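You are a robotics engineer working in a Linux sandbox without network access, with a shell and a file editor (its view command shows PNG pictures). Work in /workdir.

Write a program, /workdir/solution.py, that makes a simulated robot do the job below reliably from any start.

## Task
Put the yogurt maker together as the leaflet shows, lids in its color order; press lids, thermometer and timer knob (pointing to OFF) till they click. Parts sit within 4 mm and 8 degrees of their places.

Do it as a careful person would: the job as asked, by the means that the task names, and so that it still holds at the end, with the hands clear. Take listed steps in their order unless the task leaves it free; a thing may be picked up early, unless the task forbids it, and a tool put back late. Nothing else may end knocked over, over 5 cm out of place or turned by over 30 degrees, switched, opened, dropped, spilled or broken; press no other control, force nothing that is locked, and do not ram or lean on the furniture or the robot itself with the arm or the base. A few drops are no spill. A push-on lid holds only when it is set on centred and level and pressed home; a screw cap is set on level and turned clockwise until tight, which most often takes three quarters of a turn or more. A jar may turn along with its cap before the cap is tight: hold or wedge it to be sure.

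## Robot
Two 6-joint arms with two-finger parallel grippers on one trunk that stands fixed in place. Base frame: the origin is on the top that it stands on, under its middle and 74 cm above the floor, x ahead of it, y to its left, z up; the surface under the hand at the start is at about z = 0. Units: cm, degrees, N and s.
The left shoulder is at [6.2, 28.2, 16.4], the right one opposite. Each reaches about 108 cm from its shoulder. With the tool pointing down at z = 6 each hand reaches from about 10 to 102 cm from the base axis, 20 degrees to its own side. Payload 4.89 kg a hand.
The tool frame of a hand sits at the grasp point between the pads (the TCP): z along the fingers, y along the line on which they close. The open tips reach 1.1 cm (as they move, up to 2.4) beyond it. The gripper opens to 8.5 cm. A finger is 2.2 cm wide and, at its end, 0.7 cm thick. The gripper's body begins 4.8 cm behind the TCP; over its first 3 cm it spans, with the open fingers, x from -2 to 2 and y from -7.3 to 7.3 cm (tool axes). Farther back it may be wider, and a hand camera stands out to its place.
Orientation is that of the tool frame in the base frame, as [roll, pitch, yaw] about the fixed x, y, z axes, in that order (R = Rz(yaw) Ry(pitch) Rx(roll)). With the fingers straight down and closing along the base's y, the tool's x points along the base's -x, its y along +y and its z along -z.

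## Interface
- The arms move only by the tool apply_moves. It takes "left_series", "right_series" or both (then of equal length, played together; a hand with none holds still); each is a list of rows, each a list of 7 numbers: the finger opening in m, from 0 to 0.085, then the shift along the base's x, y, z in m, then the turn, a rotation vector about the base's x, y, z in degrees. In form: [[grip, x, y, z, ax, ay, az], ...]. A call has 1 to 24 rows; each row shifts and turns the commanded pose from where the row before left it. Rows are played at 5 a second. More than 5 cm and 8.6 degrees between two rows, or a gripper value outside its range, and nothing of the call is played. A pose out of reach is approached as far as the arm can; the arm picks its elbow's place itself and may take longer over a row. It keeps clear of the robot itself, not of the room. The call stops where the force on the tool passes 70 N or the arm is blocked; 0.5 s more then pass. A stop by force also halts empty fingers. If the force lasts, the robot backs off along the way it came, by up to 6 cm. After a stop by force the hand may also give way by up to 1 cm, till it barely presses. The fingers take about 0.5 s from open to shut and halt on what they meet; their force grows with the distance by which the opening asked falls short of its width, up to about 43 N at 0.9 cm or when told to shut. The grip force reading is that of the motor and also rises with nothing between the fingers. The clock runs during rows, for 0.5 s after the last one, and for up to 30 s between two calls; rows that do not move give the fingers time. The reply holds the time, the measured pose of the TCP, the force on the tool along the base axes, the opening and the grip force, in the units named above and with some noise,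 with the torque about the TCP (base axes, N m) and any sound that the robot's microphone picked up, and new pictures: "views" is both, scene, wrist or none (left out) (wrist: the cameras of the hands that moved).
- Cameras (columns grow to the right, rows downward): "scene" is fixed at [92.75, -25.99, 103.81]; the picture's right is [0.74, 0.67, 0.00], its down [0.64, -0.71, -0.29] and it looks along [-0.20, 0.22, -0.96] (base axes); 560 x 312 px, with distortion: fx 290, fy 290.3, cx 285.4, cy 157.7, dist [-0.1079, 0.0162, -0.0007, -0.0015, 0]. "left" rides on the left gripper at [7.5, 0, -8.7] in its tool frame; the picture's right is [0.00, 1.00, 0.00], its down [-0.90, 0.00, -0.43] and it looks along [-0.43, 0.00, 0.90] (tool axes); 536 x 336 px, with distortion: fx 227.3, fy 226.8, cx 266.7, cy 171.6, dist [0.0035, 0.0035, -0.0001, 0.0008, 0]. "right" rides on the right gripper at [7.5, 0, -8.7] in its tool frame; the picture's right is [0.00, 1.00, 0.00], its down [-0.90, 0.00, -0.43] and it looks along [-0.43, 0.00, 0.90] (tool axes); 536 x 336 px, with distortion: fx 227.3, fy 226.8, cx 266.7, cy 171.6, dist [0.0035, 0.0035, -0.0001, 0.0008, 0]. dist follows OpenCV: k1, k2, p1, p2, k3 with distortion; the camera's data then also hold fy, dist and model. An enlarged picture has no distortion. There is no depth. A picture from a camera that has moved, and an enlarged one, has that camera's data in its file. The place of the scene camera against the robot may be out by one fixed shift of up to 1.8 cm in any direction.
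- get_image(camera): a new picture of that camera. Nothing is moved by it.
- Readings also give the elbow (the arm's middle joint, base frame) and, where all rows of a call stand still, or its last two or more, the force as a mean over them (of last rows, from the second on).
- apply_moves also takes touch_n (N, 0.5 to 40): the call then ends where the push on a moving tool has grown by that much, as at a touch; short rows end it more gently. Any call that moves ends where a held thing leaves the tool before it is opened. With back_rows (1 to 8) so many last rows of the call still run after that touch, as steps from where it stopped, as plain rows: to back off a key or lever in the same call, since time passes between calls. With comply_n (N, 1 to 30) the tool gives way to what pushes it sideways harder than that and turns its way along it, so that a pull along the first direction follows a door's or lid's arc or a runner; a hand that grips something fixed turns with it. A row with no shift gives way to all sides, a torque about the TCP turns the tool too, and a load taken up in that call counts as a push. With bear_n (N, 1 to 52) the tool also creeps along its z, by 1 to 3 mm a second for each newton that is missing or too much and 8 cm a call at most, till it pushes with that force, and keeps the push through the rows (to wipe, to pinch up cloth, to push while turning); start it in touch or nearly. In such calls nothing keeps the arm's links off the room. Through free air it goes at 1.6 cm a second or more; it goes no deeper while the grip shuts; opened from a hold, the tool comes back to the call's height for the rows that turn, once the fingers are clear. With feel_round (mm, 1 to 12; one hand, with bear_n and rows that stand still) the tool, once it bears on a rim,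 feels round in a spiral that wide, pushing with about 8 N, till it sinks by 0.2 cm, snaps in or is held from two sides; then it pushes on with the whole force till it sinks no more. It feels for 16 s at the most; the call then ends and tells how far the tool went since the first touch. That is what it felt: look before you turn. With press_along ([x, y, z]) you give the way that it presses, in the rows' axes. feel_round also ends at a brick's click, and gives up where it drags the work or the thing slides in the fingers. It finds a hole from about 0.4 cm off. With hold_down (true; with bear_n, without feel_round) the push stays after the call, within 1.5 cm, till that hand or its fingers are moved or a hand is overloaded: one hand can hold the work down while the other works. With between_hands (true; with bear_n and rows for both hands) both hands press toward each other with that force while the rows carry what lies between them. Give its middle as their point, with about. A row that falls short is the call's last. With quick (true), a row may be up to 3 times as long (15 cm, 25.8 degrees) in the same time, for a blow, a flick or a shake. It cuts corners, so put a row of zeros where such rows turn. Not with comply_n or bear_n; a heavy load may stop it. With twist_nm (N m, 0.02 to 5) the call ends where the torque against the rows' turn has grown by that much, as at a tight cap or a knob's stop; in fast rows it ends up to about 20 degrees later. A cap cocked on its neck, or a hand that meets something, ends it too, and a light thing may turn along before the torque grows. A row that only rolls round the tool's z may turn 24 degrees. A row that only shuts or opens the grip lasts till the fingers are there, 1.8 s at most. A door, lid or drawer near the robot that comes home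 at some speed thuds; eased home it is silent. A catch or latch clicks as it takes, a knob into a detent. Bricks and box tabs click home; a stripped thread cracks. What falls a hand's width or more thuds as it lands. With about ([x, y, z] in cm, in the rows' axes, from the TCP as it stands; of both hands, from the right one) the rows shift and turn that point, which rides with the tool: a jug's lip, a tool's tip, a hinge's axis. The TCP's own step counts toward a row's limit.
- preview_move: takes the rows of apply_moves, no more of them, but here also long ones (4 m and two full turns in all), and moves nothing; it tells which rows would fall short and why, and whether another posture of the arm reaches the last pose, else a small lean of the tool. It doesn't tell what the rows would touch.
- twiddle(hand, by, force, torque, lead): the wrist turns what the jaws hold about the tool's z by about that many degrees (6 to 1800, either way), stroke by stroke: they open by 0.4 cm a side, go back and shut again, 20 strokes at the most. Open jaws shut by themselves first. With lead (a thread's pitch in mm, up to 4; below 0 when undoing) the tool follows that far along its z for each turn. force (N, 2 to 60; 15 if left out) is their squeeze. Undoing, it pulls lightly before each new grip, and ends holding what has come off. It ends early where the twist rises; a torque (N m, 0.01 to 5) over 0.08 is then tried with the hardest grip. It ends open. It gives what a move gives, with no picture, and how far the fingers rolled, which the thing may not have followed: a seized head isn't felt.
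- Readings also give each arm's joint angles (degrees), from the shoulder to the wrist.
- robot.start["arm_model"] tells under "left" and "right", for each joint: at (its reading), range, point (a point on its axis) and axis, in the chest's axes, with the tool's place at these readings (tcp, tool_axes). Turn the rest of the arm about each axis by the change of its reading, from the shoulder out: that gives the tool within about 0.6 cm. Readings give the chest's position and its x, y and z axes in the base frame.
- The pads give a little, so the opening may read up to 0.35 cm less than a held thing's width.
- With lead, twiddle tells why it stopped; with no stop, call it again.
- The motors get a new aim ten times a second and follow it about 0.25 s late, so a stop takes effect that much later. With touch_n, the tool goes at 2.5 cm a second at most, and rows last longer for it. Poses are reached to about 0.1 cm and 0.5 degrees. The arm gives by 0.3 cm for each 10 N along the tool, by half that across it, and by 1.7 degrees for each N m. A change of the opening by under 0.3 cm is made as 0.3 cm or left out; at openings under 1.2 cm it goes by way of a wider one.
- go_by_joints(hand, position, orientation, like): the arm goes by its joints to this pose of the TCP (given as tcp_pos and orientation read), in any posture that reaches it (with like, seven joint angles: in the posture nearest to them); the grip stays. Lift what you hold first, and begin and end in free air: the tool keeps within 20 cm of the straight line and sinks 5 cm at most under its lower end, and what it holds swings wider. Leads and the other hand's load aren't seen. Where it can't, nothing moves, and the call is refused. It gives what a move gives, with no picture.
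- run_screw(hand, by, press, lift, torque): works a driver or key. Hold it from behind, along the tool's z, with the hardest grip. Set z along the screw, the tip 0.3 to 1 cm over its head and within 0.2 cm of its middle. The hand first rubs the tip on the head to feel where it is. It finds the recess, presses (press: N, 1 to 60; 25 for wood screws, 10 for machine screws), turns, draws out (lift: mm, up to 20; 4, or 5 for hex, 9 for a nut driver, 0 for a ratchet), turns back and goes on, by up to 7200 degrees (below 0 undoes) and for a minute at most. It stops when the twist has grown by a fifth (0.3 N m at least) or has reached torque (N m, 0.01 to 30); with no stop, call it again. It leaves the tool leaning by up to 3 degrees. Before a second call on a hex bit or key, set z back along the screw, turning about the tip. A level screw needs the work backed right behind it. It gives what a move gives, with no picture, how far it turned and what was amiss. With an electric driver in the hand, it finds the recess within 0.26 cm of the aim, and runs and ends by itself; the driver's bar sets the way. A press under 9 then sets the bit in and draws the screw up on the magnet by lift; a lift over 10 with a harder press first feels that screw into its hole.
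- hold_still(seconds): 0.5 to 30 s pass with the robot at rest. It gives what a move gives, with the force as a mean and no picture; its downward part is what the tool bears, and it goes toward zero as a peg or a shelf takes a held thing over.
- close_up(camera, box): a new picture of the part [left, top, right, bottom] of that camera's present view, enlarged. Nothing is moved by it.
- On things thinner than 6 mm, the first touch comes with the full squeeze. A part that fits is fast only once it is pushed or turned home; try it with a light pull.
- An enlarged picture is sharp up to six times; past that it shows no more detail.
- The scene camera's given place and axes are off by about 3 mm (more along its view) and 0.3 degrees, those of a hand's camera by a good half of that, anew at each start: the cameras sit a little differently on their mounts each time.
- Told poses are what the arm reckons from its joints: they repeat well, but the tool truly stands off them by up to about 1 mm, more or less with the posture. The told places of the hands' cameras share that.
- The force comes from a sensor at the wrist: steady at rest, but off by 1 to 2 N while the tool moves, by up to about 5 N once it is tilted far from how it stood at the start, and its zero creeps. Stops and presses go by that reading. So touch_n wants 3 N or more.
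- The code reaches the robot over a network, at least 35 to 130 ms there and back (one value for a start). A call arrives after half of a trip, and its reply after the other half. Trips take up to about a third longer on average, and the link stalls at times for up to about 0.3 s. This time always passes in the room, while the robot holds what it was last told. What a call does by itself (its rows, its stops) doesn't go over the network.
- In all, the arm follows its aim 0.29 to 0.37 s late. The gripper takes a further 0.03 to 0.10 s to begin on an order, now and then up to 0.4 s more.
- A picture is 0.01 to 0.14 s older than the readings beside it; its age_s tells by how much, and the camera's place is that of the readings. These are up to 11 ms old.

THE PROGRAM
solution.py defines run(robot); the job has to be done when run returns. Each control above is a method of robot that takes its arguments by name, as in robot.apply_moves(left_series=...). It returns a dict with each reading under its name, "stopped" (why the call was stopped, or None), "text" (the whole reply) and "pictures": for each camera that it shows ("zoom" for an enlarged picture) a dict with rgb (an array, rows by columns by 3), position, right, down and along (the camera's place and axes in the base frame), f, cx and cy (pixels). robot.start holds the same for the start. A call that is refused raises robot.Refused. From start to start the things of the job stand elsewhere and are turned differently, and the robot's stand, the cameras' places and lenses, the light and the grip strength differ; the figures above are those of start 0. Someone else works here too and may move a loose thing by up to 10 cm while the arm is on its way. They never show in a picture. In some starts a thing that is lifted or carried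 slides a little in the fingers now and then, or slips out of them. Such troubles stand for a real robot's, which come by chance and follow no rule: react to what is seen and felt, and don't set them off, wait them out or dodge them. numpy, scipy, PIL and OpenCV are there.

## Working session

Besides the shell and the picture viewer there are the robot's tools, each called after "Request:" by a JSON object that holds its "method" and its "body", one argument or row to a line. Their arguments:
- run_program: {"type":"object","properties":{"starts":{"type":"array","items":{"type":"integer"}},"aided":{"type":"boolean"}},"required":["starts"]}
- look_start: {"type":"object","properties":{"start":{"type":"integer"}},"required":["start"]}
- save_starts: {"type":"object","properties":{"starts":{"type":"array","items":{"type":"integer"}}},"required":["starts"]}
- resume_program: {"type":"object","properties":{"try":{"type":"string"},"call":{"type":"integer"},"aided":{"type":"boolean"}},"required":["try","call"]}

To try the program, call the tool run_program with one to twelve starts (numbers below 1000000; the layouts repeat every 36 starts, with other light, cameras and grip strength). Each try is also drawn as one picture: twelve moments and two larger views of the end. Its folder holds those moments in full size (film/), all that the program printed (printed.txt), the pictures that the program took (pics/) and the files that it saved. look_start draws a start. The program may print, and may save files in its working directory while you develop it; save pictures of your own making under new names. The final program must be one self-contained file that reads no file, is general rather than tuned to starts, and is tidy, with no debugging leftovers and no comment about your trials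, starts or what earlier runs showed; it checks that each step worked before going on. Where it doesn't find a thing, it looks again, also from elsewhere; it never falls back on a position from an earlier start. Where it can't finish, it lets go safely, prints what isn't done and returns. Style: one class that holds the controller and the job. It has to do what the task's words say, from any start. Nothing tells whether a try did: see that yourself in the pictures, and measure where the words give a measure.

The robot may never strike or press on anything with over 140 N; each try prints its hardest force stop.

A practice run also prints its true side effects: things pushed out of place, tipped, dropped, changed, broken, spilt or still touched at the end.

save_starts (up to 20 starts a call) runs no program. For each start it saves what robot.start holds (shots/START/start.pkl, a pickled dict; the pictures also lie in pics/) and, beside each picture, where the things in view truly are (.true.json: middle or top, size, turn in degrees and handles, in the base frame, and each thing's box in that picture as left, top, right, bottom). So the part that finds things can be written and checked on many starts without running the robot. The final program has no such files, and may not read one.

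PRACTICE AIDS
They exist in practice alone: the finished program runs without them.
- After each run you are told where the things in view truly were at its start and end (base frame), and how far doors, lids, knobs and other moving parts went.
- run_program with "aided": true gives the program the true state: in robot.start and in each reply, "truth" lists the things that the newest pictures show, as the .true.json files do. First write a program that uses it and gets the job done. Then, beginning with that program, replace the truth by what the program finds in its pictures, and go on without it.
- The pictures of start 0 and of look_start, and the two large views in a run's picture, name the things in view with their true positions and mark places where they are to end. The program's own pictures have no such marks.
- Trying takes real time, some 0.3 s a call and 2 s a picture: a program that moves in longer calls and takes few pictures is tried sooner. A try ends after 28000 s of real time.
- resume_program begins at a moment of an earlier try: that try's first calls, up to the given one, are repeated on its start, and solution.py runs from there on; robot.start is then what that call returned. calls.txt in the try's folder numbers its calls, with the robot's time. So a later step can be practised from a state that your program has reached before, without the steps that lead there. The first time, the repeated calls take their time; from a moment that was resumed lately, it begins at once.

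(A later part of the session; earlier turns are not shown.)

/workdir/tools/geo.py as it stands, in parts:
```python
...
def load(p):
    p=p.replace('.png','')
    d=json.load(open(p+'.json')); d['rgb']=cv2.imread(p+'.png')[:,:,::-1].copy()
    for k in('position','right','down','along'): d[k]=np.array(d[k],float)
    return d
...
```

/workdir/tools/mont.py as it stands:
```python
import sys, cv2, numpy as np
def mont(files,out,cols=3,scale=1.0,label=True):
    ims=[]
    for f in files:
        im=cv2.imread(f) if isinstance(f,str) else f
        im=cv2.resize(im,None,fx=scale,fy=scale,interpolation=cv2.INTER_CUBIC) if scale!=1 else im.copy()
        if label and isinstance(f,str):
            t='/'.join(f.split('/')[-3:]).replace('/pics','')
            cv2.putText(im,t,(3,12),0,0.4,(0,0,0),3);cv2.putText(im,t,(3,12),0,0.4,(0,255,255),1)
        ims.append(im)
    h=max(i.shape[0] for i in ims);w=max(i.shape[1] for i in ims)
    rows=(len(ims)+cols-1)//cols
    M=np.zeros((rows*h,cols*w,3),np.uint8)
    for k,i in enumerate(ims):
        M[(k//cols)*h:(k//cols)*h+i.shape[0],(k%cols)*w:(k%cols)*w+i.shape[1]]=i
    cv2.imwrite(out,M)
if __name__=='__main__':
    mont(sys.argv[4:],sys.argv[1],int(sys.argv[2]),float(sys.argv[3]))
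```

Request:
{"method": "run_program", "body": {
  "starts": [0,1,2,9,11,12,14,19,21,26,30,35],
  "aided": true
}}

```text
start 0: the program ran to its end; ended at 69 s after 45 calls; force stops 0; side effects: none; picture: runs/007_start0/film.png
truly, at the start (base frame, cm): yogurt maker base middle [62.0, -0.7, 2.9], turned 91.0 degrees; jar rack middle [53.8, -31.2, 2.8], turned 94.0 degrees; yogurt jar middle [74.7, -37.5, 3.9], turned 94.0 degrees; yogurt jar middle [66.9, -38.1, 3.9], turned 94.0 degrees; yogurt jar middle [74.2, -29.6, 3.9], turned 94.0 degrees; yogurt jar middle [66.3, -30.2, 3.9], turned 94.0 degrees; yogurt jar middle [73.6, -21.8, 3.9], turned 94.0 degrees; yogurt jar middle [65.7, -22.3, 3.9], turned 94.0 degrees; clear cover middle [54.1, 28.4, 4.4], turned 87.0 degrees; red jar lid middle [66.9, 26.6, 1.1], turned 87.0 degrees; red jar lid middle [75.2, 34.1, 1.1], turned 87.0 degrees; yellow jar lid middle [74.3, 18.2, 1.1], turned 87.0 degrees; yellow jar lid middle [67.4, 34.6, 1.1], turned 87.0 degrees; blue jar lid middle [74.7, 26.2, 1.1], turned 87.0 degrees; blue jar lid middle [66.5, 18.6, 1.1], turned 87.0 degrees; dial thermometer middle [77.7, 39.6, 2.2], turned -92.0 degrees
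truly, at the end (base frame, cm): yogurt maker base middle [62.0, -0.7, 2.9], turned 91.0 degrees; jar rack middle [53.8, -31.2, 2.8], turned 94.0 degrees; yogurt jar middle [74.7, -37.5, 3.9], turned 94.0 degrees; yogurt jar middle [66.9, -38.1, 3.9], turned 94.0 degrees; yogurt jar middle [74.2, -29.6, 3.9], turned 94.0 degrees; yogurt jar middle [66.3, -30.2, 3.9], turned 94.0 degrees; yogurt jar middle [73.6, -21.8, 3.9], turned 94.0 degrees; yogurt jar middle [65.7, -22.3, 3.9], turned 94.0 degrees; clear cover middle [54.1, 28.4, 4.4], turned 87.0 degrees; red jar lid middle [66.9, 26.6, 1.1], turned 87.0 degrees; red jar lid middle [75.2, 34.1, 1.1], turned 87.0 degrees; yellow jar lid middle [74.3, 18.2, 1.1], turned 87.0 degrees; yellow jar lid middle [67.4, 34.6, 1.1], turned 87.0 degrees; blue jar lid middle [74.7, 26.2, 1.1], turned 87.0 degrees; blue jar lid middle [66.5, 18.6, 1.1], turned 87.0 degrees; dial thermometer middle [77.7, 39.6, 2.2], turned -92.0 degrees

start 1: the program ran to its end; ended at 69 s after 45 calls; force stops 0; side effects: none; picture: runs/007_start1/film.png
truly, at the start (base frame, cm): yogurt maker base middle [51.8, -10.5, 2.9], turned 89.0 degrees; jar rack middle [43.2, -37.6, 2.8], turned 89.0 degrees; yogurt jar middle [63.4, -45.7, 3.9], turned 89.0 degrees; yogurt jar middle [55.5, -45.6, 3.9], turned 89.0 degrees; yogurt jar middle [63.6, -37.8, 3.9], turned 89.0 degrees; yogurt jar middle [55.7, -37.7, 3.9], turned 89.0 degrees; yogurt jar middle [63.7, -29.9, 3.9], turned 89.0 degrees; yogurt jar middle [55.8, -29.8, 3.9], turned 89.0 degrees; clear cover middle [44.9, 18.6, 4.4], turned 90.0 degrees; red jar lid middle [57.8, 17.6, 1.1], turned 90.0 degrees; red jar lid middle [65.6, 25.6, 1.1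], turned 90.0 degrees; yellow jar lid middle [66.3, 10.8, 1.1], turned -6.0 degrees; yellow jar lid middle [57.8, 25.6, 1.1], turned 90.0 degrees; blue jar lid middle [65.6, 17.6, 1.1], turned 90.0 degrees; blue jar lid middle [57.8, 9.6, 1.1], turned 90.0 degrees; dial thermometer middle [58.2, 31.8, 2.2], turned -139.0 degrees
truly, at the end (base frame, cm): yogurt maker base middle [51.8, -10.5, 2.9], turned 89.0 degrees; jar rack middle [43.2, -37.6, 2.8], turned 89.0 degrees; yogurt jar middle [63.4, -45.7, 3.9], turned 89.0 degrees; yogurt jar middle [55.5, -45.6, 3.9], turned 89.0 degrees; yogurt jar middle [63.6, -37.8, 3.9], turned 89.0 degrees; yogurt jar middle [55.7, -37.7, 3.9], turned 89.0 degrees; yogurt jar middle [63.7, -29.9, 3.9], turned 89.0 degrees; yogurt jar middle [55.8, -29.8, 3.9], turned 89.0 degrees; clear cover middle [44.9, 18.6, 4.4], turned 90.0 degrees; red jar lid middle [57.8, 17.6, 1.1], turned 90.0 degrees; red jar lid middle [65.6, 25.6, 1.1], turned 90.0 degrees; yellow jar lid middle [66.3, 10.8, 1.1], turned -6.0 degrees; yellow jar lid middle [57.8, 25.6, 1.1], turned 90.0 degrees; blue jar lid middle [65.6, 17.6, 1.1], turned 90.0 degrees; blue jar lid middle [57.8, 9.6, 1.1], turned 90.0 degrees; dial thermometer middle [58.2, 31.8, 2.2], turned -139.0 degrees

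start 2: the program ran to its end; ended at 70 s after 45 calls; force stops 0; side effects: none; picture: runs/007_start2/film.png
truly, at the start (base frame, cm): yogurt maker base middle [57.5, -5.7, 2.9], turned 86.0 degrees; jar rack middle [49.5, -33.6, 2.8], turned 85.0 degrees; yogurt jar middle [69.2, -43.0, 3.9], turned 85.0 degrees; yogurt jar middle [61.3, -42.4, 3.9], turned 85.0 degrees; yogurt jar middle [69.9, -35.1, 3.9], turned 85.0 degrees; yogurt jar middle [62.0, -34.5, 3.9], turned 85.0 degrees; yogurt jar middle [70.5, -27.3, 3.9], turned 85.0 degrees; yogurt jar middle [61.7, -27.5, 3.9], turned 23.0 degrees; clear cover middle [49.9, 22.7, 4.4], turned 91.0 degrees; red jar lid middle [62.8, 22.0, 1.1], turned 91.0 degrees; red jar lid middle [70.4, 30.2, 1.1], turned 91.0 degrees; yellow jar lid middle [70.8, 14.2, 1.1], turned 91.0 degrees; yellow jar lid middle [62.6, 30.0, 1.1], turned 91.0 degrees; blue jar lid middle [70.6, 22.2, 1.1], turned 91.0 degrees; blue jar lid middle [63.0, 14.0, 1.1], turned 91.0 degrees; dial thermometer middle [68.5, 36.4, 2.2], turned 107.0 degrees
truly, at the end (base frame, cm): yogurt maker base middle [57.5, -5.7, 2.9], turned 86.0 degrees; jar rack middle [49.5, -33.6, 2.8], turned 85.0 degrees; yogurt jar middle [69.2, -43.0, 3.9], turned 85.0 degrees; yogurt jar middle [61.3, -42.4, 3.9], turned 85.0 degrees; yogurt jar middle [69.9, -35.1, 3.9], turned 85.0 degrees; yogurt jar middle [62.0, -34.5, 3.9], turned 85.0 degrees; yogurt jar middle [70.5, -27.3, 3.9], turned 85.0 degrees; yogurt jar middle [61.7, -27.5, 3.9], turned 23.0 degrees; clear cover middle [49.9, 22.7, 4.4], turned 91.0 degrees; red jar lid middle [62.8, 22.0, 1.1], turned 91.0 degrees; red jar lid middle [70.4, 30.2, 1.1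], turned 91.0 degrees; yellow jar lid middle [70.8, 14.2, 1.1], turned 91.0 degrees; yellow jar lid middle [62.6, 30.0, 1.1], turned 91.0 degrees; blue jar lid middle [70.6, 22.2, 1.1], turned 91.0 degrees; blue jar lid middle [63.0, 14.0, 1.1], turned 91.0 degrees; dial thermometer middle [68.5, 36.4, 2.2], turned 107.0 degrees

start 9: the program ran to its end; ended at 69 s after 45 calls; force stops 0; side effects: none; picture: runs/007_start9/film.png
truly, at the start (base frame, cm): yogurt maker base middle [57.3, 3.6, 2.9], turned 84.0 degrees; jar rack middle [44.3, -23.5, 2.8], turned 90.0 degrees; yogurt jar middle [64.0, -30.5, 3.9], turned 142.0 degrees; yogurt jar middle [56.8, -31.3, 3.9], turned 90.0 degrees; yogurt jar middle [64.7, -23.4, 3.9], turned 90.0 degrees; yogurt jar middle [56.8, -23.4, 3.9], turned 90.0 degrees; yogurt jar middle [66.3, -14.5, 3.9], turned -134.0 degrees; yogurt jar middle [56.8, -15.5, 3.9], turned 90.0 degrees; clear cover middle [44.3, 32.0, 4.4], turned 90.0 degrees; red jar lid middle [57.2, 31.0, 1.1], turned 90.0 degrees; red jar lid middle [65.0, 39.0, 1.1], turned 90.0 degrees; yellow jar lid middle [65.0, 23.0, 1.1], turned 90.0 degrees; yellow jar lid middle [57.2, 39.0, 1.1], turned 90.0 degrees; blue jar lid middle [65.0, 31.0, 1.1], turned 90.0 degrees; blue jar lid middle [57.2, 23.0, 1.1], turned 90.0 degrees; dial thermometer middle [64.7, 46.2, 2.2], turned -157.0 degrees
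truly, at the end (base frame, cm): yogurt maker base middle [57.3, 3.6, 2.9], turned 84.0 degrees; jar rack middle [44.3, -23.5, 2.8], turned 90.0 degrees; yogurt jar middle [64.0, -30.5, 3.9], turned 142.0 degrees; yogurt jar middle [56.8, -31.3, 3.9], turned 90.0 degrees; yogurt jar middle [64.7, -23.4, 3.9], turned 90.0 degrees; yogurt jar middle [56.8, -23.4, 3.9], turned 90.0 degrees; yogurt jar middle [66.3, -14.5, 3.9], turned -134.0 degrees; yogurt jar middle [56.8, -15.5, 3.9], turned 90.0 degrees; clear cover middle [44.3, 32.0, 4.4], turned 90.0 degrees; red jar lid middle [57.2, 31.0, 1.1], turned 90.0 degrees; red jar lid middle [65.0, 39.0, 1.1], turned 90.0 degrees; yellow jar lid middle [65.0, 23.0, 1.1], turned 90.0 degrees; yellow jar lid middle [57.2, 39.0, 1.1], turned 90.0 degrees; blue jar lid middle [65.0, 31.0, 1.1], turned 90.0 degrees; blue jar lid middle [57.2, 23.0, 1.1], turned 90.0 degrees; dial thermometer middle [64.7, 46.2, 2.2], turned -157.0 degrees

start 11: the program ran to its end; ended at 67 s after 45 calls; force stops 0; side effects: none; picture: runs/007_start11/film.png
truly, at the start (base frame, cm): yogurt maker base middle [57.1, -6.6, 2.9], turned 88.0 degrees; jar rack middle [49.0, -33.4, 2.8], turned 90.0 degrees; yogurt jar middle [69.4, -41.2, 3.9], turned 90.0 degrees; yogurt jar middle [61.5, -41.2, 3.9], turned 90.0 degrees; yogurt jar middle [69.4, -33.3, 3.9], turned 90.0 degrees; yogurt jar middle [61.5, -33.3, 3.9], turned 90.0 degrees; yogurt jar middle [69.4, -25.4, 3.9], turned 90.0 degrees; yogurt jar middle [61.5, -25.4, 3.9], turned 90.0 degrees; clear cover middle [49.3, 22.0, 4.4], turned 90.0 degrees; red jar lid middle [62.2, 21.0, 1.1], turned 90.0 degrees; red jar lid middle [70.0, 29.0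, 1.1], turned 90.0 degrees; yellow jar lid middle [70.0, 13.0, 1.1], turned 90.0 degrees; yellow jar lid middle [62.2, 29.0, 1.1], turned 90.0 degrees; blue jar lid middle [70.0, 21.0, 1.1], turned 90.0 degrees; blue jar lid middle [62.2, 13.0, 1.1], turned 90.0 degrees; dial thermometer middle [62.2, 34.5, 2.2], turned -87.0 degrees
truly, at the end (base frame, cm): yogurt maker base middle [57.1, -6.6, 2.9], turned 88.0 degrees; jar rack middle [49.0, -33.4, 2.8], turned 90.0 degrees; yogurt jar middle [69.4, -41.2, 3.9], turned 90.0 degrees; yogurt jar middle [61.5, -41.2, 3.9], turned 90.0 degrees; yogurt jar middle [69.4, -33.3, 3.9], turned 90.0 degrees; yogurt jar middle [61.5, -33.3, 3.9], turned 90.0 degrees; yogurt jar middle [69.4, -25.4, 3.9], turned 90.0 degrees; yogurt jar middle [61.5, -25.4, 3.9], turned 90.0 degrees; clear cover middle [49.3, 22.0, 4.4], turned 90.0 degrees; red jar lid middle [62.2, 21.0, 1.1], turned 90.0 degrees; red jar lid middle [70.0, 29.0, 1.1], turned 90.0 degrees; yellow jar lid middle [70.0, 13.0, 1.1], turned 90.0 degrees; yellow jar lid middle [62.2, 29.0, 1.1], turned 90.0 degrees; blue jar lid middle [70.0, 21.0, 1.1], turned 90.0 degrees; blue jar lid middle [62.2, 13.0, 1.1], turned 90.0 degrees; dial thermometer middle [62.2, 34.5, 2.2], turned -87.0 degrees

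start 12: the program ran to its end; ended at 66 s after 45 calls; force stops 0; side effects: none; picture: runs/007_start12/film.png
truly, at the start (base frame, cm): yogurt maker base middle [65.9, -11.9, 2.9], turned 93.0 degrees; jar rack middle [53.9, -40.7, 2.8], turned 93.0 degrees; yogurt jar middle [74.6, -47.6, 3.9], turned 93.0 degrees; yogurt jar middle [66.7, -47.9, 3.9], turned 93.0 degrees; yogurt jar middle [74.3, -39.7, 3.9], turned 93.0 degrees; yogurt jar middle [66.4, -40.0, 3.9], turned 93.0 degrees; yogurt jar middle [73.9, -31.8, 3.9], turned 93.0 degrees; yogurt jar middle [66.0, -32.2, 3.9], turned 93.0 degrees; clear cover middle [54.3, 17.8, 4.4], turned 88.0 degrees; red jar lid middle [67.1, 16.5, 1.1], turned 88.0 degrees; red jar lid middle [75.1, 24.3, 1.1], turned 88.0 degrees; yellow jar lid middle [74.7, 8.3, 1.1], turned 88.0 degrees; yellow jar lid middle [67.3, 24.5, 1.1], turned 88.0 degrees; blue jar lid middle [74.9, 16.3, 1.1], turned 88.0 degrees; blue jar lid middle [66.9, 8.5, 1.1], turned 88.0 degrees; dial thermometer middle [74.9, 30.9, 2.2], turned 154.0 degrees
truly, at the end (base frame, cm): yogurt maker base middle [65.9, -11.9, 2.9], turned 93.0 degrees; jar rack middle [53.9, -40.7, 2.8], turned 93.0 degrees; yogurt jar middle [74.6, -47.6, 3.9], turned 93.0 degrees; yogurt jar middle [66.7, -47.9, 3.9], turned 93.0 degrees; yogurt jar middle [74.3, -39.7, 3.9], turned 93.0 degrees; yogurt jar middle [66.4, -40.0, 3.9], turned 93.0 degrees; yogurt jar middle [73.9, -31.8, 3.9], turned 93.0 degrees; yogurt jar middle [66.0, -32.2, 3.9], turned 93.0 degrees; clear cover middle [54.3, 17.8, 4.4], turned 88.0 degrees; red jar lid middle [67.1, 16.5, 1.1], turned 88.0 degrees; red jar lid middle [75.1, 24.3, 1.1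], turned 88.0 degrees; yellow jar lid middle [74.7, 8.3, 1.1], turned 88.0 degrees; yellow jar lid middle [67.3, 24.5, 1.1], turned 88.0 degrees; blue jar lid middle [74.9, 16.3, 1.1], turned 88.0 degrees; blue jar lid middle [66.9, 8.5, 1.1], turned 88.0 degrees; dial thermometer middle [74.9, 30.9, 2.2], turned 154.0 degrees

start 14: the program ran to its end; ended at 67 s after 45 calls; force stops 0; side effects: none; picture: runs/007_start14/film.png
truly, at the start (base frame, cm): yogurt maker base middle [60.5, 4.4, 2.9], turned 87.0 degrees; jar rack middle [48.6, -23.2, 2.8], turned 90.0 degrees; yogurt jar middle [69.1, -30.9, 3.9], turned 90.0 degrees; yogurt jar middle [61.2, -30.9, 3.9], turned 90.0 degrees; yogurt jar middle [69.0, -23.0, 3.9], turned 90.0 degrees; yogurt jar middle [61.1, -23.0, 3.9], turned 90.0 degrees; yogurt jar middle [69.0, -15.1, 3.9], turned 90.0 degrees; yogurt jar middle [60.4, -16.5, 3.9], turned -2.0 degrees; clear cover middle [49.1, 32.9, 4.4], turned 93.0 degrees; red jar lid middle [62.1, 32.6, 1.1], turned 93.0 degrees; red jar lid middle [69.4, 41.0, 1.1], turned 93.0 degrees; yellow jar lid middle [70.3, 25.1, 1.1], turned 93.0 degrees; yellow jar lid middle [61.6, 40.6, 1.1], turned 93.0 degrees; blue jar lid middle [69.9, 33.0, 1.1], turned 93.0 degrees; blue jar lid middle [62.5, 24.6, 1.1], turned 93.0 degrees; dial thermometer middle [63.3, 47.3, 2.2], turned -143.0 degrees
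truly, at the end (base frame, cm): yogurt maker base middle [60.5, 4.4, 2.9], turned 87.0 degrees; jar rack middle [48.6, -23.2, 2.8], turned 90.0 degrees; yogurt jar middle [69.1, -30.9, 3.9], turned 90.0 degrees; yogurt jar middle [61.2, -30.9, 3.9], turned 90.0 degrees; yogurt jar middle [69.0, -23.0, 3.9], turned 90.0 degrees; yogurt jar middle [61.1, -23.0, 3.9], turned 90.0 degrees; yogurt jar middle [69.0, -15.1, 3.9], turned 90.0 degrees; yogurt jar middle [60.4, -16.5, 3.9], turned -2.0 degrees; clear cover middle [49.1, 32.9, 4.4], turned 93.0 degrees; red jar lid middle [62.1, 32.6, 1.1], turned 93.0 degrees; red jar lid middle [69.4, 41.0, 1.1], turned 93.0 degrees; yellow jar lid middle [70.3, 25.1, 1.1], turned 93.0 degrees; yellow jar lid middle [61.6, 40.6, 1.1], turned 93.0 degrees; blue jar lid middle [69.9, 33.0, 1.1], turned 93.0 degrees; blue jar lid middle [62.5, 24.6, 1.1], turned 93.0 degrees; dial thermometer middle [63.3, 47.3, 2.2], turned -143.0 degrees

start 19: the program ran to its end; ended at 70 s after 45 calls; force stops 0; side effects: none; picture: runs/007_start19/film.png
truly, at the start (base frame, cm): yogurt maker base middle [54.0, 4.0, 2.9], turned 90.0 degrees; jar rack middle [43.7, -23.9, 2.8], turned 91.0 degrees; yogurt jar middle [64.1, -31.5, 3.9], turned 91.0 degrees; yogurt jar middle [56.2, -31.6, 3.9], turned 91.0 degrees; yogurt jar middle [64.1, -23.6, 3.9], turned 91.0 degrees; yogurt jar middle [56.2, -23.7, 3.9], turned 91.0 degrees; yogurt jar middle [64.0, -15.7, 3.9], turned 91.0 degrees; yogurt jar middle [56.1, -15.8, 3.9], turned 91.0 degrees; clear cover middle [44.3, 32.0, 4.4], turned 90.0 degrees; red jar lid middle [57.2, 31.0, 1.1], turned 90.0 degrees; red jar lid middle [65.0, 39.0, 1.1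], turned 90.0 degrees; yellow jar lid middle [65.0, 23.0, 1.1], turned 90.0 degrees; yellow jar lid middle [57.2, 39.0, 1.1], turned 90.0 degrees; blue jar lid middle [65.0, 31.0, 1.1], turned 90.0 degrees; blue jar lid middle [57.2, 23.0, 1.1], turned 90.0 degrees; dial thermometer middle [67.9, 45.0, 2.2], turned -74.0 degrees
truly, at the end (base frame, cm): yogurt maker base middle [54.0, 4.0, 2.9], turned 90.0 degrees; jar rack middle [43.7, -23.9, 2.8], turned 91.0 degrees; yogurt jar middle [64.1, -31.5, 3.9], turned 91.0 degrees; yogurt jar middle [56.2, -31.6, 3.9], turned 91.0 degrees; yogurt jar middle [64.1, -23.6, 3.9], turned 91.0 degrees; yogurt jar middle [56.2, -23.7, 3.9], turned 91.0 degrees; yogurt jar middle [64.0, -15.7, 3.9], turned 91.0 degrees; yogurt jar middle [56.1, -15.8, 3.9], turned 91.0 degrees; clear cover middle [44.3, 32.0, 4.4], turned 90.0 degrees; red jar lid middle [57.2, 31.0, 1.1], turned 90.0 degrees; red jar lid middle [65.0, 39.0, 1.1], turned 90.0 degrees; yellow jar lid middle [65.0, 23.0, 1.1], turned 90.0 degrees; yellow jar lid middle [57.2, 39.0, 1.1], turned 90.0 degrees; blue jar lid middle [65.0, 31.0, 1.1], turned 90.0 degrees; blue jar lid middle [57.2, 23.0, 1.1], turned 90.0 degrees; dial thermometer middle [67.9, 45.0, 2.2], turned -74.0 degrees

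start 21: the program ran to its end; ended at 66 s after 45 calls; force stops 0; side effects: none; picture: runs/007_start21/film.png
truly, at the start (base frame, cm): yogurt maker base middle [56.0, -6.6, 2.9], turned 89.0 degrees; jar rack middle [43.9, -32.8, 2.8], turned 90.0 degrees; yogurt jar middle [64.4, -40.5, 3.9], turned 90.0 degrees; yogurt jar middle [56.5, -40.6, 3.9], turned 90.0 degrees; yogurt jar middle [62.5, -31.3, 3.9], turned -178.0 degrees; yogurt jar middle [56.4, -32.7, 3.9], turned 90.0 degrees; yogurt jar middle [64.3, -24.7, 3.9], turned 90.0 degrees; yogurt jar middle [56.4, -24.8, 3.9], turned 90.0 degrees; clear cover middle [44.6, 22.2, 4.4], turned 93.0 degrees; red jar lid middle [57.5, 21.9, 1.1], turned 93.0 degrees; red jar lid middle [66.0, 29.7, 1.1], turned 168.0 degrees; yellow jar lid middle [65.7, 14.3, 1.1], turned 93.0 degrees; yellow jar lid middle [57.1, 29.9, 1.1], turned 93.0 degrees; blue jar lid middle [65.3, 22.3, 1.1], turned 93.0 degrees; blue jar lid middle [58.0, 13.9, 1.1], turned 93.0 degrees; dial thermometer middle [55.9, 36.6, 2.2], turned 161.0 degrees
truly, at the end (base frame, cm): yogurt maker base middle [56.0, -6.6, 2.9], turned 89.0 degrees; jar rack middle [43.9, -32.8, 2.8], turned 90.0 degrees; yogurt jar middle [64.4, -40.5, 3.9], turned 90.0 degrees; yogurt jar middle [56.5, -40.6, 3.9], turned 90.0 degrees; yogurt jar middle [62.5, -31.3, 3.9], turned -178.0 degrees; yogurt jar middle [56.4, -32.7, 3.9], turned 90.0 degrees; yogurt jar middle [64.3, -24.7, 3.9], turned 90.0 degrees; yogurt jar middle [56.4, -24.8, 3.9], turned 90.0 degrees; clear cover middle [44.6, 22.2, 4.4], turned 93.0 degrees; red jar lid middle [57.5, 21.9, 1.1], turned 93.0 degrees; red jar lid middle [66.0, 29.7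, 1.1], turned 168.0 degrees; yellow jar lid middle [65.7, 14.3, 1.1], turned 93.0 degrees; yellow jar lid middle [57.1, 29.9, 1.1], turned 93.0 degrees; blue jar lid middle [65.3, 22.3, 1.1], turned 93.0 degrees; blue jar lid middle [58.0, 13.9, 1.1], turned 93.0 degrees; dial thermometer middle [55.9, 36.6, 2.2], turned 161.0 degrees

start 26: the program ran to its end; ended at 68 s after 45 calls; force stops 0; side effects: none; picture: runs/007_start26/film.png
truly, at the start (base frame, cm): yogurt maker base middle [55.3, -5.3, 2.9], turned 93.0 degrees; jar rack middle [43.2, -35.5, 2.8], turned 91.0 degrees; yogurt jar middle [63.8, -42.9, 3.9], turned 91.0 degrees; yogurt jar middle [55.9, -43.0, 3.9], turned 91.0 degrees; yogurt jar middle [65.1, -35.8, 3.9], turned 110.0 degrees; yogurt jar middle [55.7, -35.1, 3.9], turned 91.0 degrees; yogurt jar middle [63.4, -27.1, 3.9], turned 91.0 degrees; yogurt jar middle [55.5, -27.2, 3.9], turned 91.0 degrees; clear cover middle [44.3, 22.0, 4.4], turned 90.0 degrees; red jar lid middle [57.2, 21.0, 1.1], turned 90.0 degrees; red jar lid middle [65.0, 29.0, 1.1], turned 90.0 degrees; yellow jar lid middle [65.0, 13.0, 1.1], turned 90.0 degrees; yellow jar lid middle [57.2, 29.0, 1.1], turned 90.0 degrees; blue jar lid middle [65.0, 21.0, 1.1], turned 90.0 degrees; blue jar lid middle [57.2, 13.0, 1.1], turned 90.0 degrees; dial thermometer middle [68.1, 34.5, 2.2], turned -90.0 degrees
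truly, at the end (base frame, cm): yogurt maker base middle [55.3, -5.3, 2.9], turned 93.0 degrees; jar rack middle [43.2, -35.5, 2.8], turned 91.0 degrees; yogurt jar middle [63.8, -42.9, 3.9], turned 91.0 degrees; yogurt jar middle [55.9, -43.0, 3.9], turned 91.0 degrees; yogurt jar middle [65.1, -35.8, 3.9], turned 110.0 degrees; yogurt jar middle [55.7, -35.1, 3.9], turned 91.0 degrees; yogurt jar middle [63.4, -27.1, 3.9], turned 91.0 degrees; yogurt jar middle [55.5, -27.2, 3.9], turned 91.0 degrees; clear cover middle [44.3, 22.0, 4.4], turned 90.0 degrees; red jar lid middle [57.2, 21.0, 1.1], turned 90.0 degrees; red jar lid middle [65.0, 29.0, 1.1], turned 90.0 degrees; yellow jar lid middle [65.0, 13.0, 1.1], turned 90.0 degrees; yellow jar lid middle [57.2, 29.0, 1.1], turned 90.0 degrees; blue jar lid middle [65.0, 21.0, 1.1], turned 90.0 degrees; blue jar lid middle [57.2, 13.0, 1.1], turned 90.0 degrees; dial thermometer middle [68.1, 34.5, 2.2], turned -90.0 degrees

start 30: the program ran to its end; ended at 67 s after 45 calls; force stops 0; side effects: none; picture: runs/007_start30/film.png
truly, at the start (base frame, cm): yogurt maker base middle [52.8, 5.0, 2.9], turned 89.0 degrees; jar rack middle [44.1, -22.6, 2.8], turned 89.0 degrees; yogurt jar middle [64.4, -30.6, 3.9], turned 89.0 degrees; yogurt jar middle [56.5, -30.5, 3.9], turned 89.0 degrees; yogurt jar middle [64.5, -22.7, 3.9], turned 89.0 degrees; yogurt jar middle [56.6, -22.6, 3.9], turned 89.0 degrees; yogurt jar middle [64.6, -14.8, 3.9], turned 89.0 degrees; yogurt jar middle [56.7, -14.7, 3.9], turned 89.0 degrees; clear cover middle [44.0, 33.4, 4.4], turned 93.0 degrees; red jar lid middle [57.0, 32.9, 1.1], turned 93.0 degrees; red jar lid middle [64.4, 41.3, 1.1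], turned 93.0 degrees; yellow jar lid middle [65.1, 25.3, 1.1], turned 93.0 degrees; yellow jar lid middle [56.6, 40.9, 1.1], turned 93.0 degrees; blue jar lid middle [64.8, 33.3, 1.1], turned 93.0 degrees; blue jar lid middle [57.3, 25.0, 1.1], turned 93.0 degrees; dial thermometer middle [58.1, 47.0, 2.2], turned -96.0 degrees
truly, at the end (base frame, cm): yogurt maker base middle [52.8, 5.0, 2.9], turned 89.0 degrees; jar rack middle [44.1, -22.6, 2.8], turned 89.0 degrees; yogurt jar middle [64.4, -30.6, 3.9], turned 89.0 degrees; yogurt jar middle [56.5, -30.5, 3.9], turned 89.0 degrees; yogurt jar middle [64.5, -22.7, 3.9], turned 89.0 degrees; yogurt jar middle [56.6, -22.6, 3.9], turned 89.0 degrees; yogurt jar middle [64.6, -14.8, 3.9], turned 89.0 degrees; yogurt jar middle [56.7, -14.7, 3.9], turned 89.0 degrees; clear cover middle [44.0, 33.4, 4.4], turned 93.0 degrees; red jar lid middle [57.0, 32.9, 1.1], turned 93.0 degrees; red jar lid middle [64.4, 41.3, 1.1], turned 93.0 degrees; yellow jar lid middle [65.1, 25.3, 1.1], turned 93.0 degrees; yellow jar lid middle [56.6, 40.9, 1.1], turned 93.0 degrees; blue jar lid middle [64.8, 33.3, 1.1], turned 93.0 degrees; blue jar lid middle [57.3, 25.0, 1.1], turned 93.0 degrees; dial thermometer middle [58.1, 47.0, 2.2], turned -96.0 degrees

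start 35: the program ran to its end; ended at 68 s after 45 calls; force stops 0; side effects: none; picture: runs/007_start35/film.png
truly, at the start (base frame, cm): yogurt maker base middle [62.1, -1.1, 2.9], turned -6.0 degrees; jar rack middle [54.9, -28.5, 2.8], turned 83.0 degrees; yogurt jar middle [74.2, -38.6, 3.9], turned 83.0 degrees; yogurt jar middle [66.4, -37.6, 3.9], turned 83.0 degrees; yogurt jar middle [75.1, -30.7, 3.9], turned 83.0 degrees; yogurt jar middle [67.3, -29.8, 3.9], turned 83.0 degrees; yogurt jar middle [76.0, -22.9, 3.9], turned 83.0 degrees; yogurt jar middle [68.2, -22.0, 3.9], turned 83.0 degrees; clear cover middle [54.6, 26.8, 4.4], turned 92.0 degrees; red jar lid middle [67.6, 26.2, 1.1], turned 92.0 degrees; red jar lid middle [75.1, 34.5, 1.1], turned 92.0 degrees; yellow jar lid middle [75.7, 18.5, 1.1], turned 92.0 degrees; yellow jar lid middle [67.3, 34.2, 1.1], turned 92.0 degrees; blue jar lid middle [75.4, 26.5, 1.1], turned 92.0 degrees; blue jar lid middle [67.9, 18.2, 1.1], turned 92.0 degrees; dial thermometer middle [75.9, 46.3, 3.0], turned 165.0 degrees
truly, at the end (base frame, cm): yogurt maker base middle [62.1, -1.1, 2.9], turned -6.0 degrees; jar rack middle [54.9, -28.5, 2.8], turned 83.0 degrees; yogurt jar middle [74.2, -38.6, 3.9], turned 83.0 degrees; yogurt jar middle [66.4, -37.6, 3.9], turned 83.0 degrees; yogurt jar middle [75.1, -30.7, 3.9], turned 83.0 degrees; yogurt jar middle [67.3, -29.8, 3.9], turned 83.0 degrees; yogurt jar middle [76.0, -22.9, 3.9], turned 83.0 degrees; yogurt jar middle [68.2, -22.0, 3.9], turned 83.0 degrees; clear cover middle [54.6, 26.8, 4.4], turned 92.0 degrees; red jar lid middle [67.6, 26.2, 1.1], turned 92.0 degrees; red jar lid middle [75.1, 34.5, 1.1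], turned 92.0 degrees; yellow jar lid middle [75.7, 18.5, 1.1], turned 92.0 degrees; yellow jar lid middle [67.3, 34.2, 1.1], turned 92.0 degrees; blue jar lid middle [75.4, 26.5, 1.1], turned 92.0 degrees; blue jar lid middle [67.9, 18.2, 1.1], turned 92.0 degrees; dial thermometer middle [75.9, 46.3, 3.0], turned 165.0 degrees
```

```bash
cd /workdir; ls runs/007_start0; python3 - <<'E'
import sys,pickle; sys.path.insert(0,'tools')
from mont import mont
import cv2
ims=[]
for s in [0,1,2,9,11,12,14,19,21,26,30,35]:
    D=pickle.load(open(f'runs/007_start{s}/data.pkl','rb'))
    for e in [e for e in D['log'] if e['tag']=='thermo'][:2]:
        im=e['pic']['rgb'][20:320,120:420,::-1].copy(); cv2.putText(im,str(s),(3,15),0,.6,(0,255,255),2); ims.append(im)
mont(ims,'v/a.png',6)
E
```

```text
calls.txt
data.pkl
film
film.png
pics
printed.txt
solution.py
```

View /workdir/v/a.png

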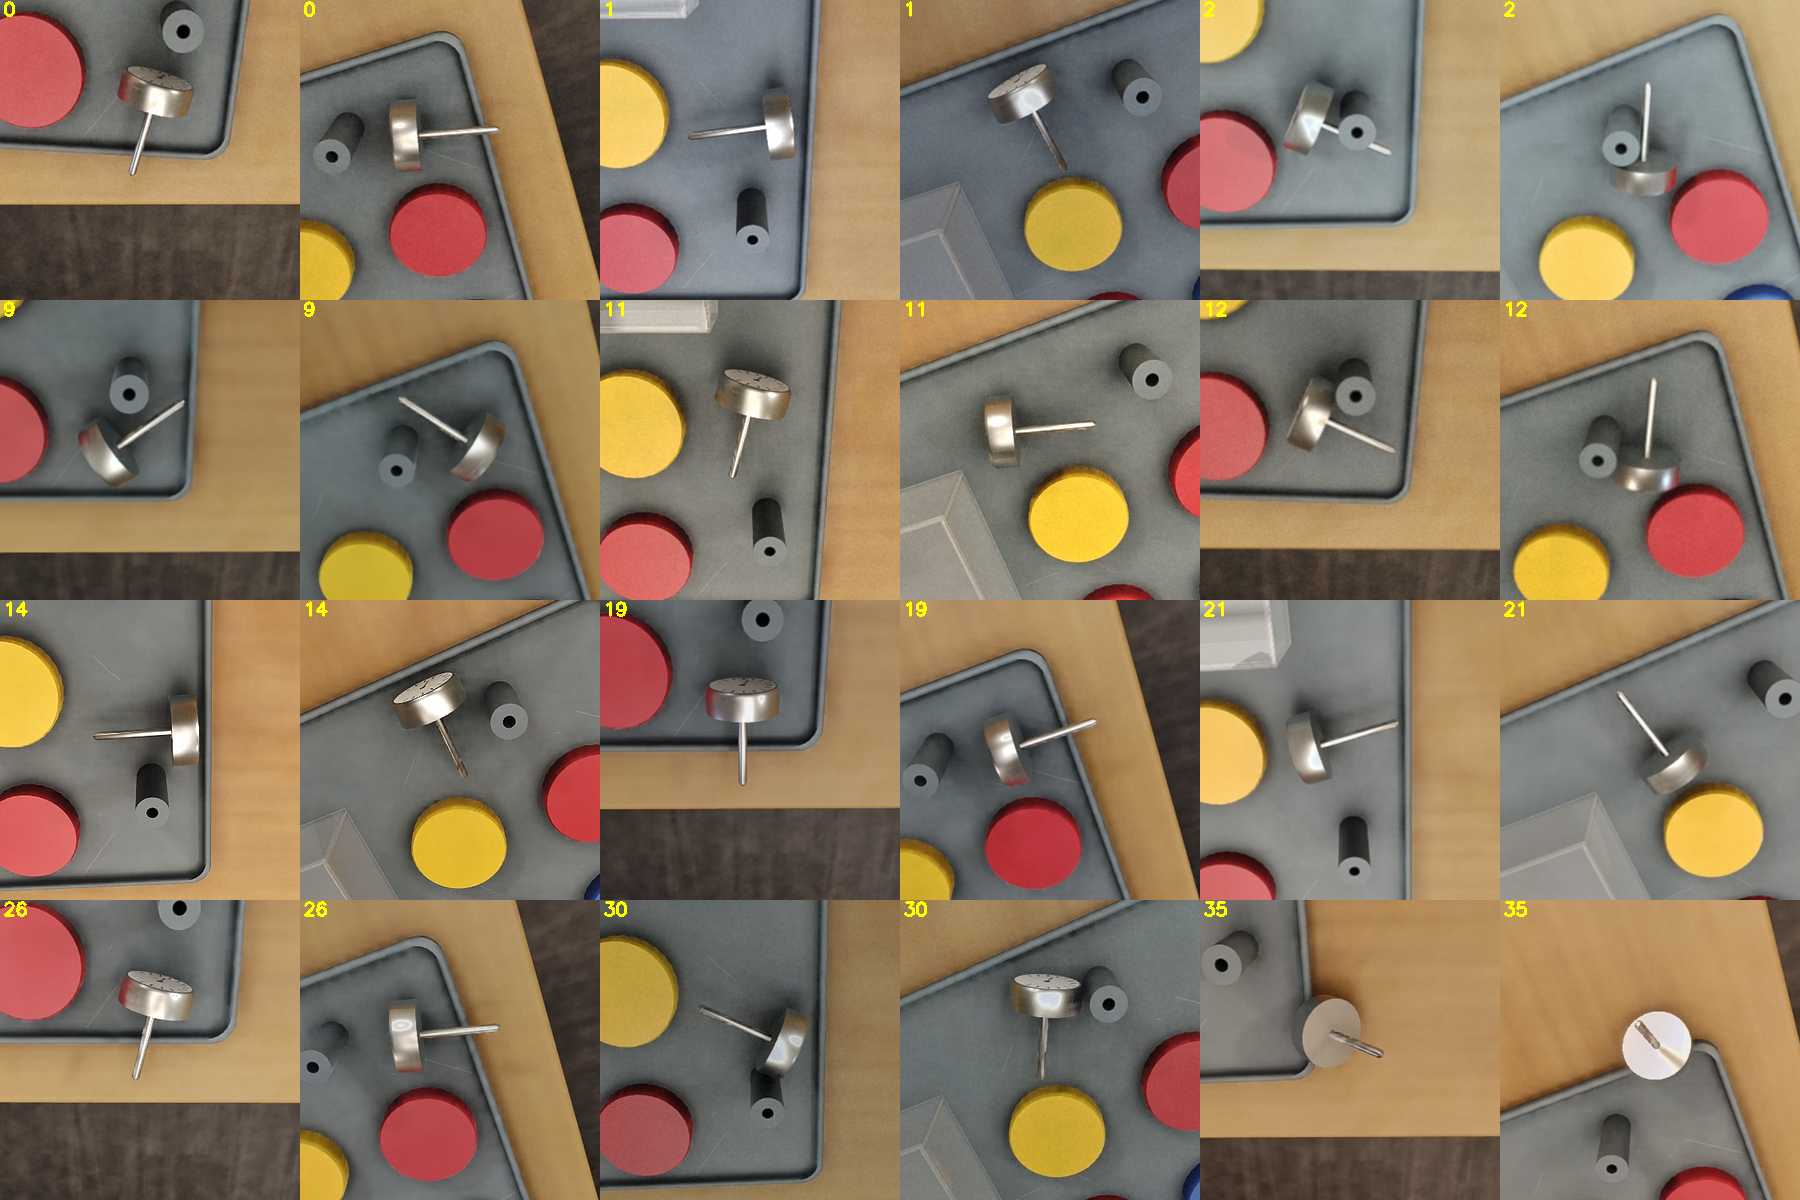

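```bash
cd /workdir; python3 - <<'E'
import sys,pickle; sys.path.insert(0,'tools')
from mont import mont
import cv2,numpy as np
ims=[];big=[]
for s in [0,1,2,9,11,12,14,19,21,26,30,35]:
    D=pickle.load(open(f'runs/007_start{s}/data.pkl','rb'))
    e=[e for e in D['log'] if e['tag']=='knob'][0]
    im=e['pic']['rgb'][70:270,170:370,::-1].copy(); im=cv2.resize(im,(134,134),interpolation=cv2.INTER_AREA); cv2.putText(im,str(s),(3,15),0,.6,(0,255,255),2); ims.append(im)
    if s in (2,12,35):
        for t in ('survey','cal','leaflet'):
            big.append([e for e in D['log'] if e['tag']==t][-1]['pic']['rgb'][:,:,::-1].copy())
mont(big,'v/b.png',3)
cv2.imwrite('v/a.png',np.vstack([np.hstack(ims),cv2.imread('v/b.png')]))
E
```

```text
(no output)
```

View /workdir/v/a.png

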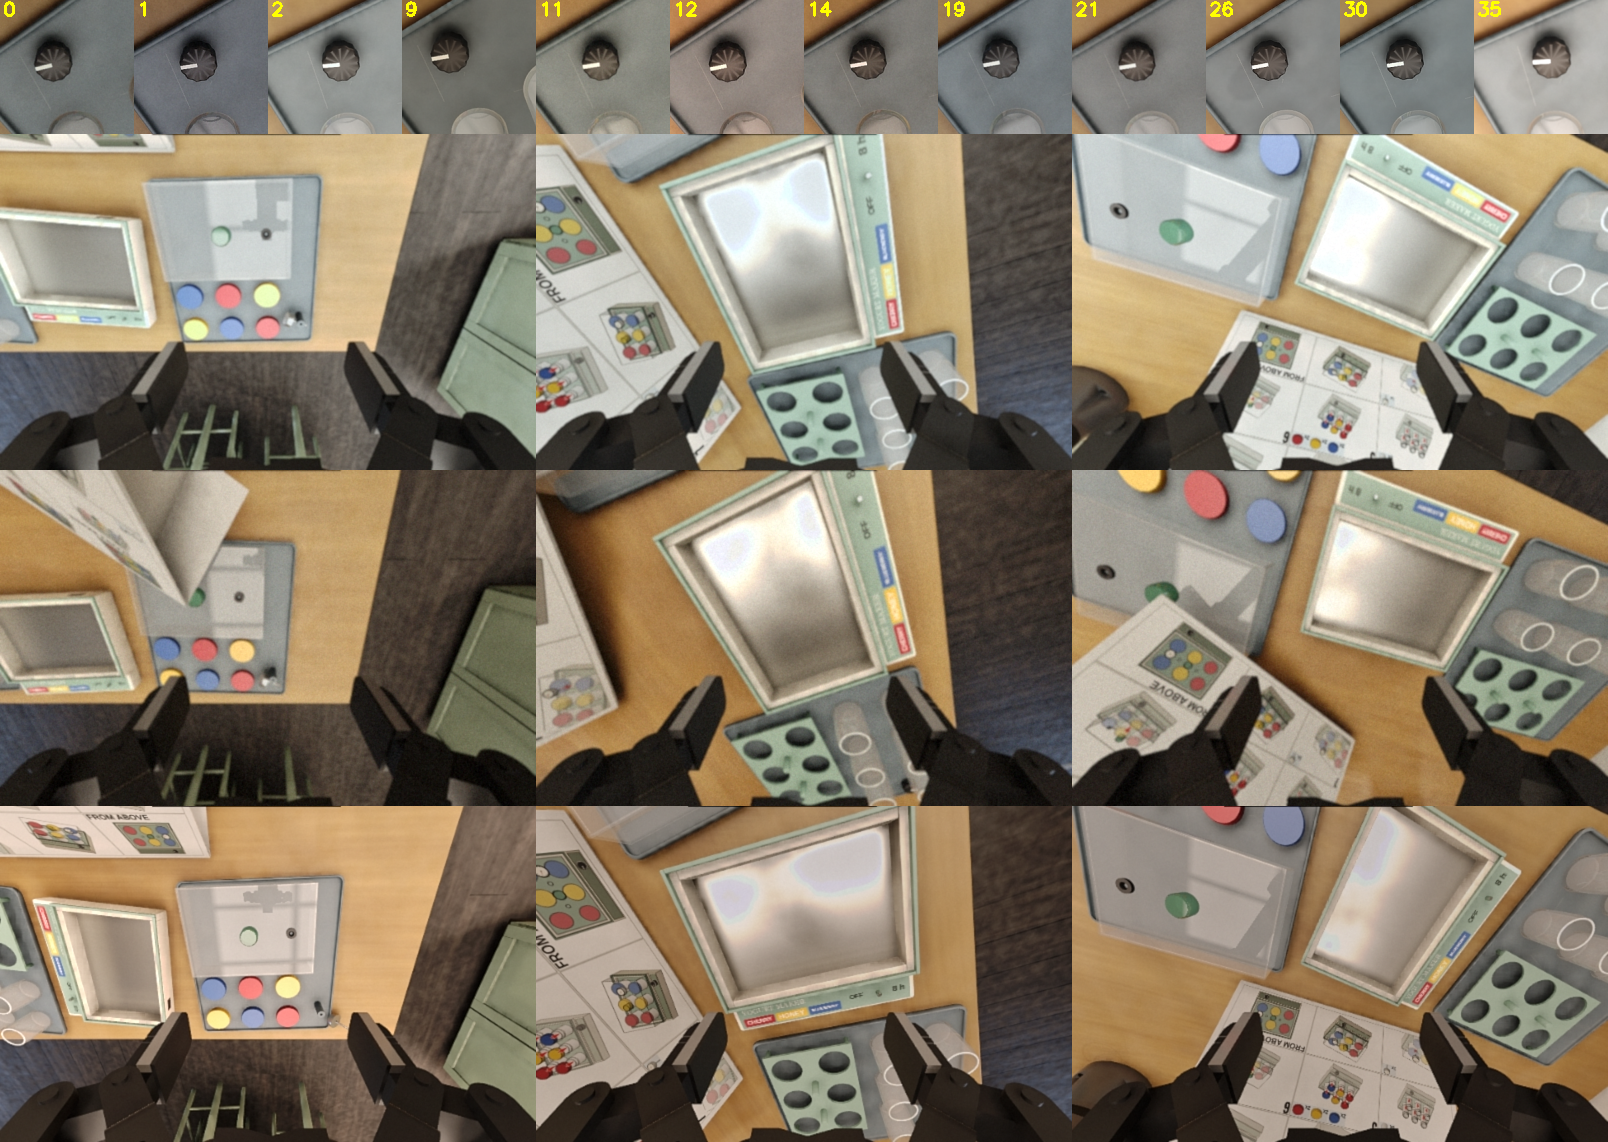

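```bash
cd /workdir; python3 - <<'E'
import sys,pickle; sys.path.insert(0,'tools')
from mont import mont
import cv2,numpy as np,glob
f=sorted(glob.glob('runs/007_start12/film/*.png'))
mont(['runs/007_start12/pics/000_scene.png','runs/007_start12/pics/000_left.png',cv2.resize(cv2.imread(f[-1]),(560,420))[50:380]]+[f'shots/{s}/pics/000_scene.png' for s in (14,16,19,20,22,23,26,27,30,31,32,34)],'v/a.png',3,1)
E
```

```text
(no output)
```

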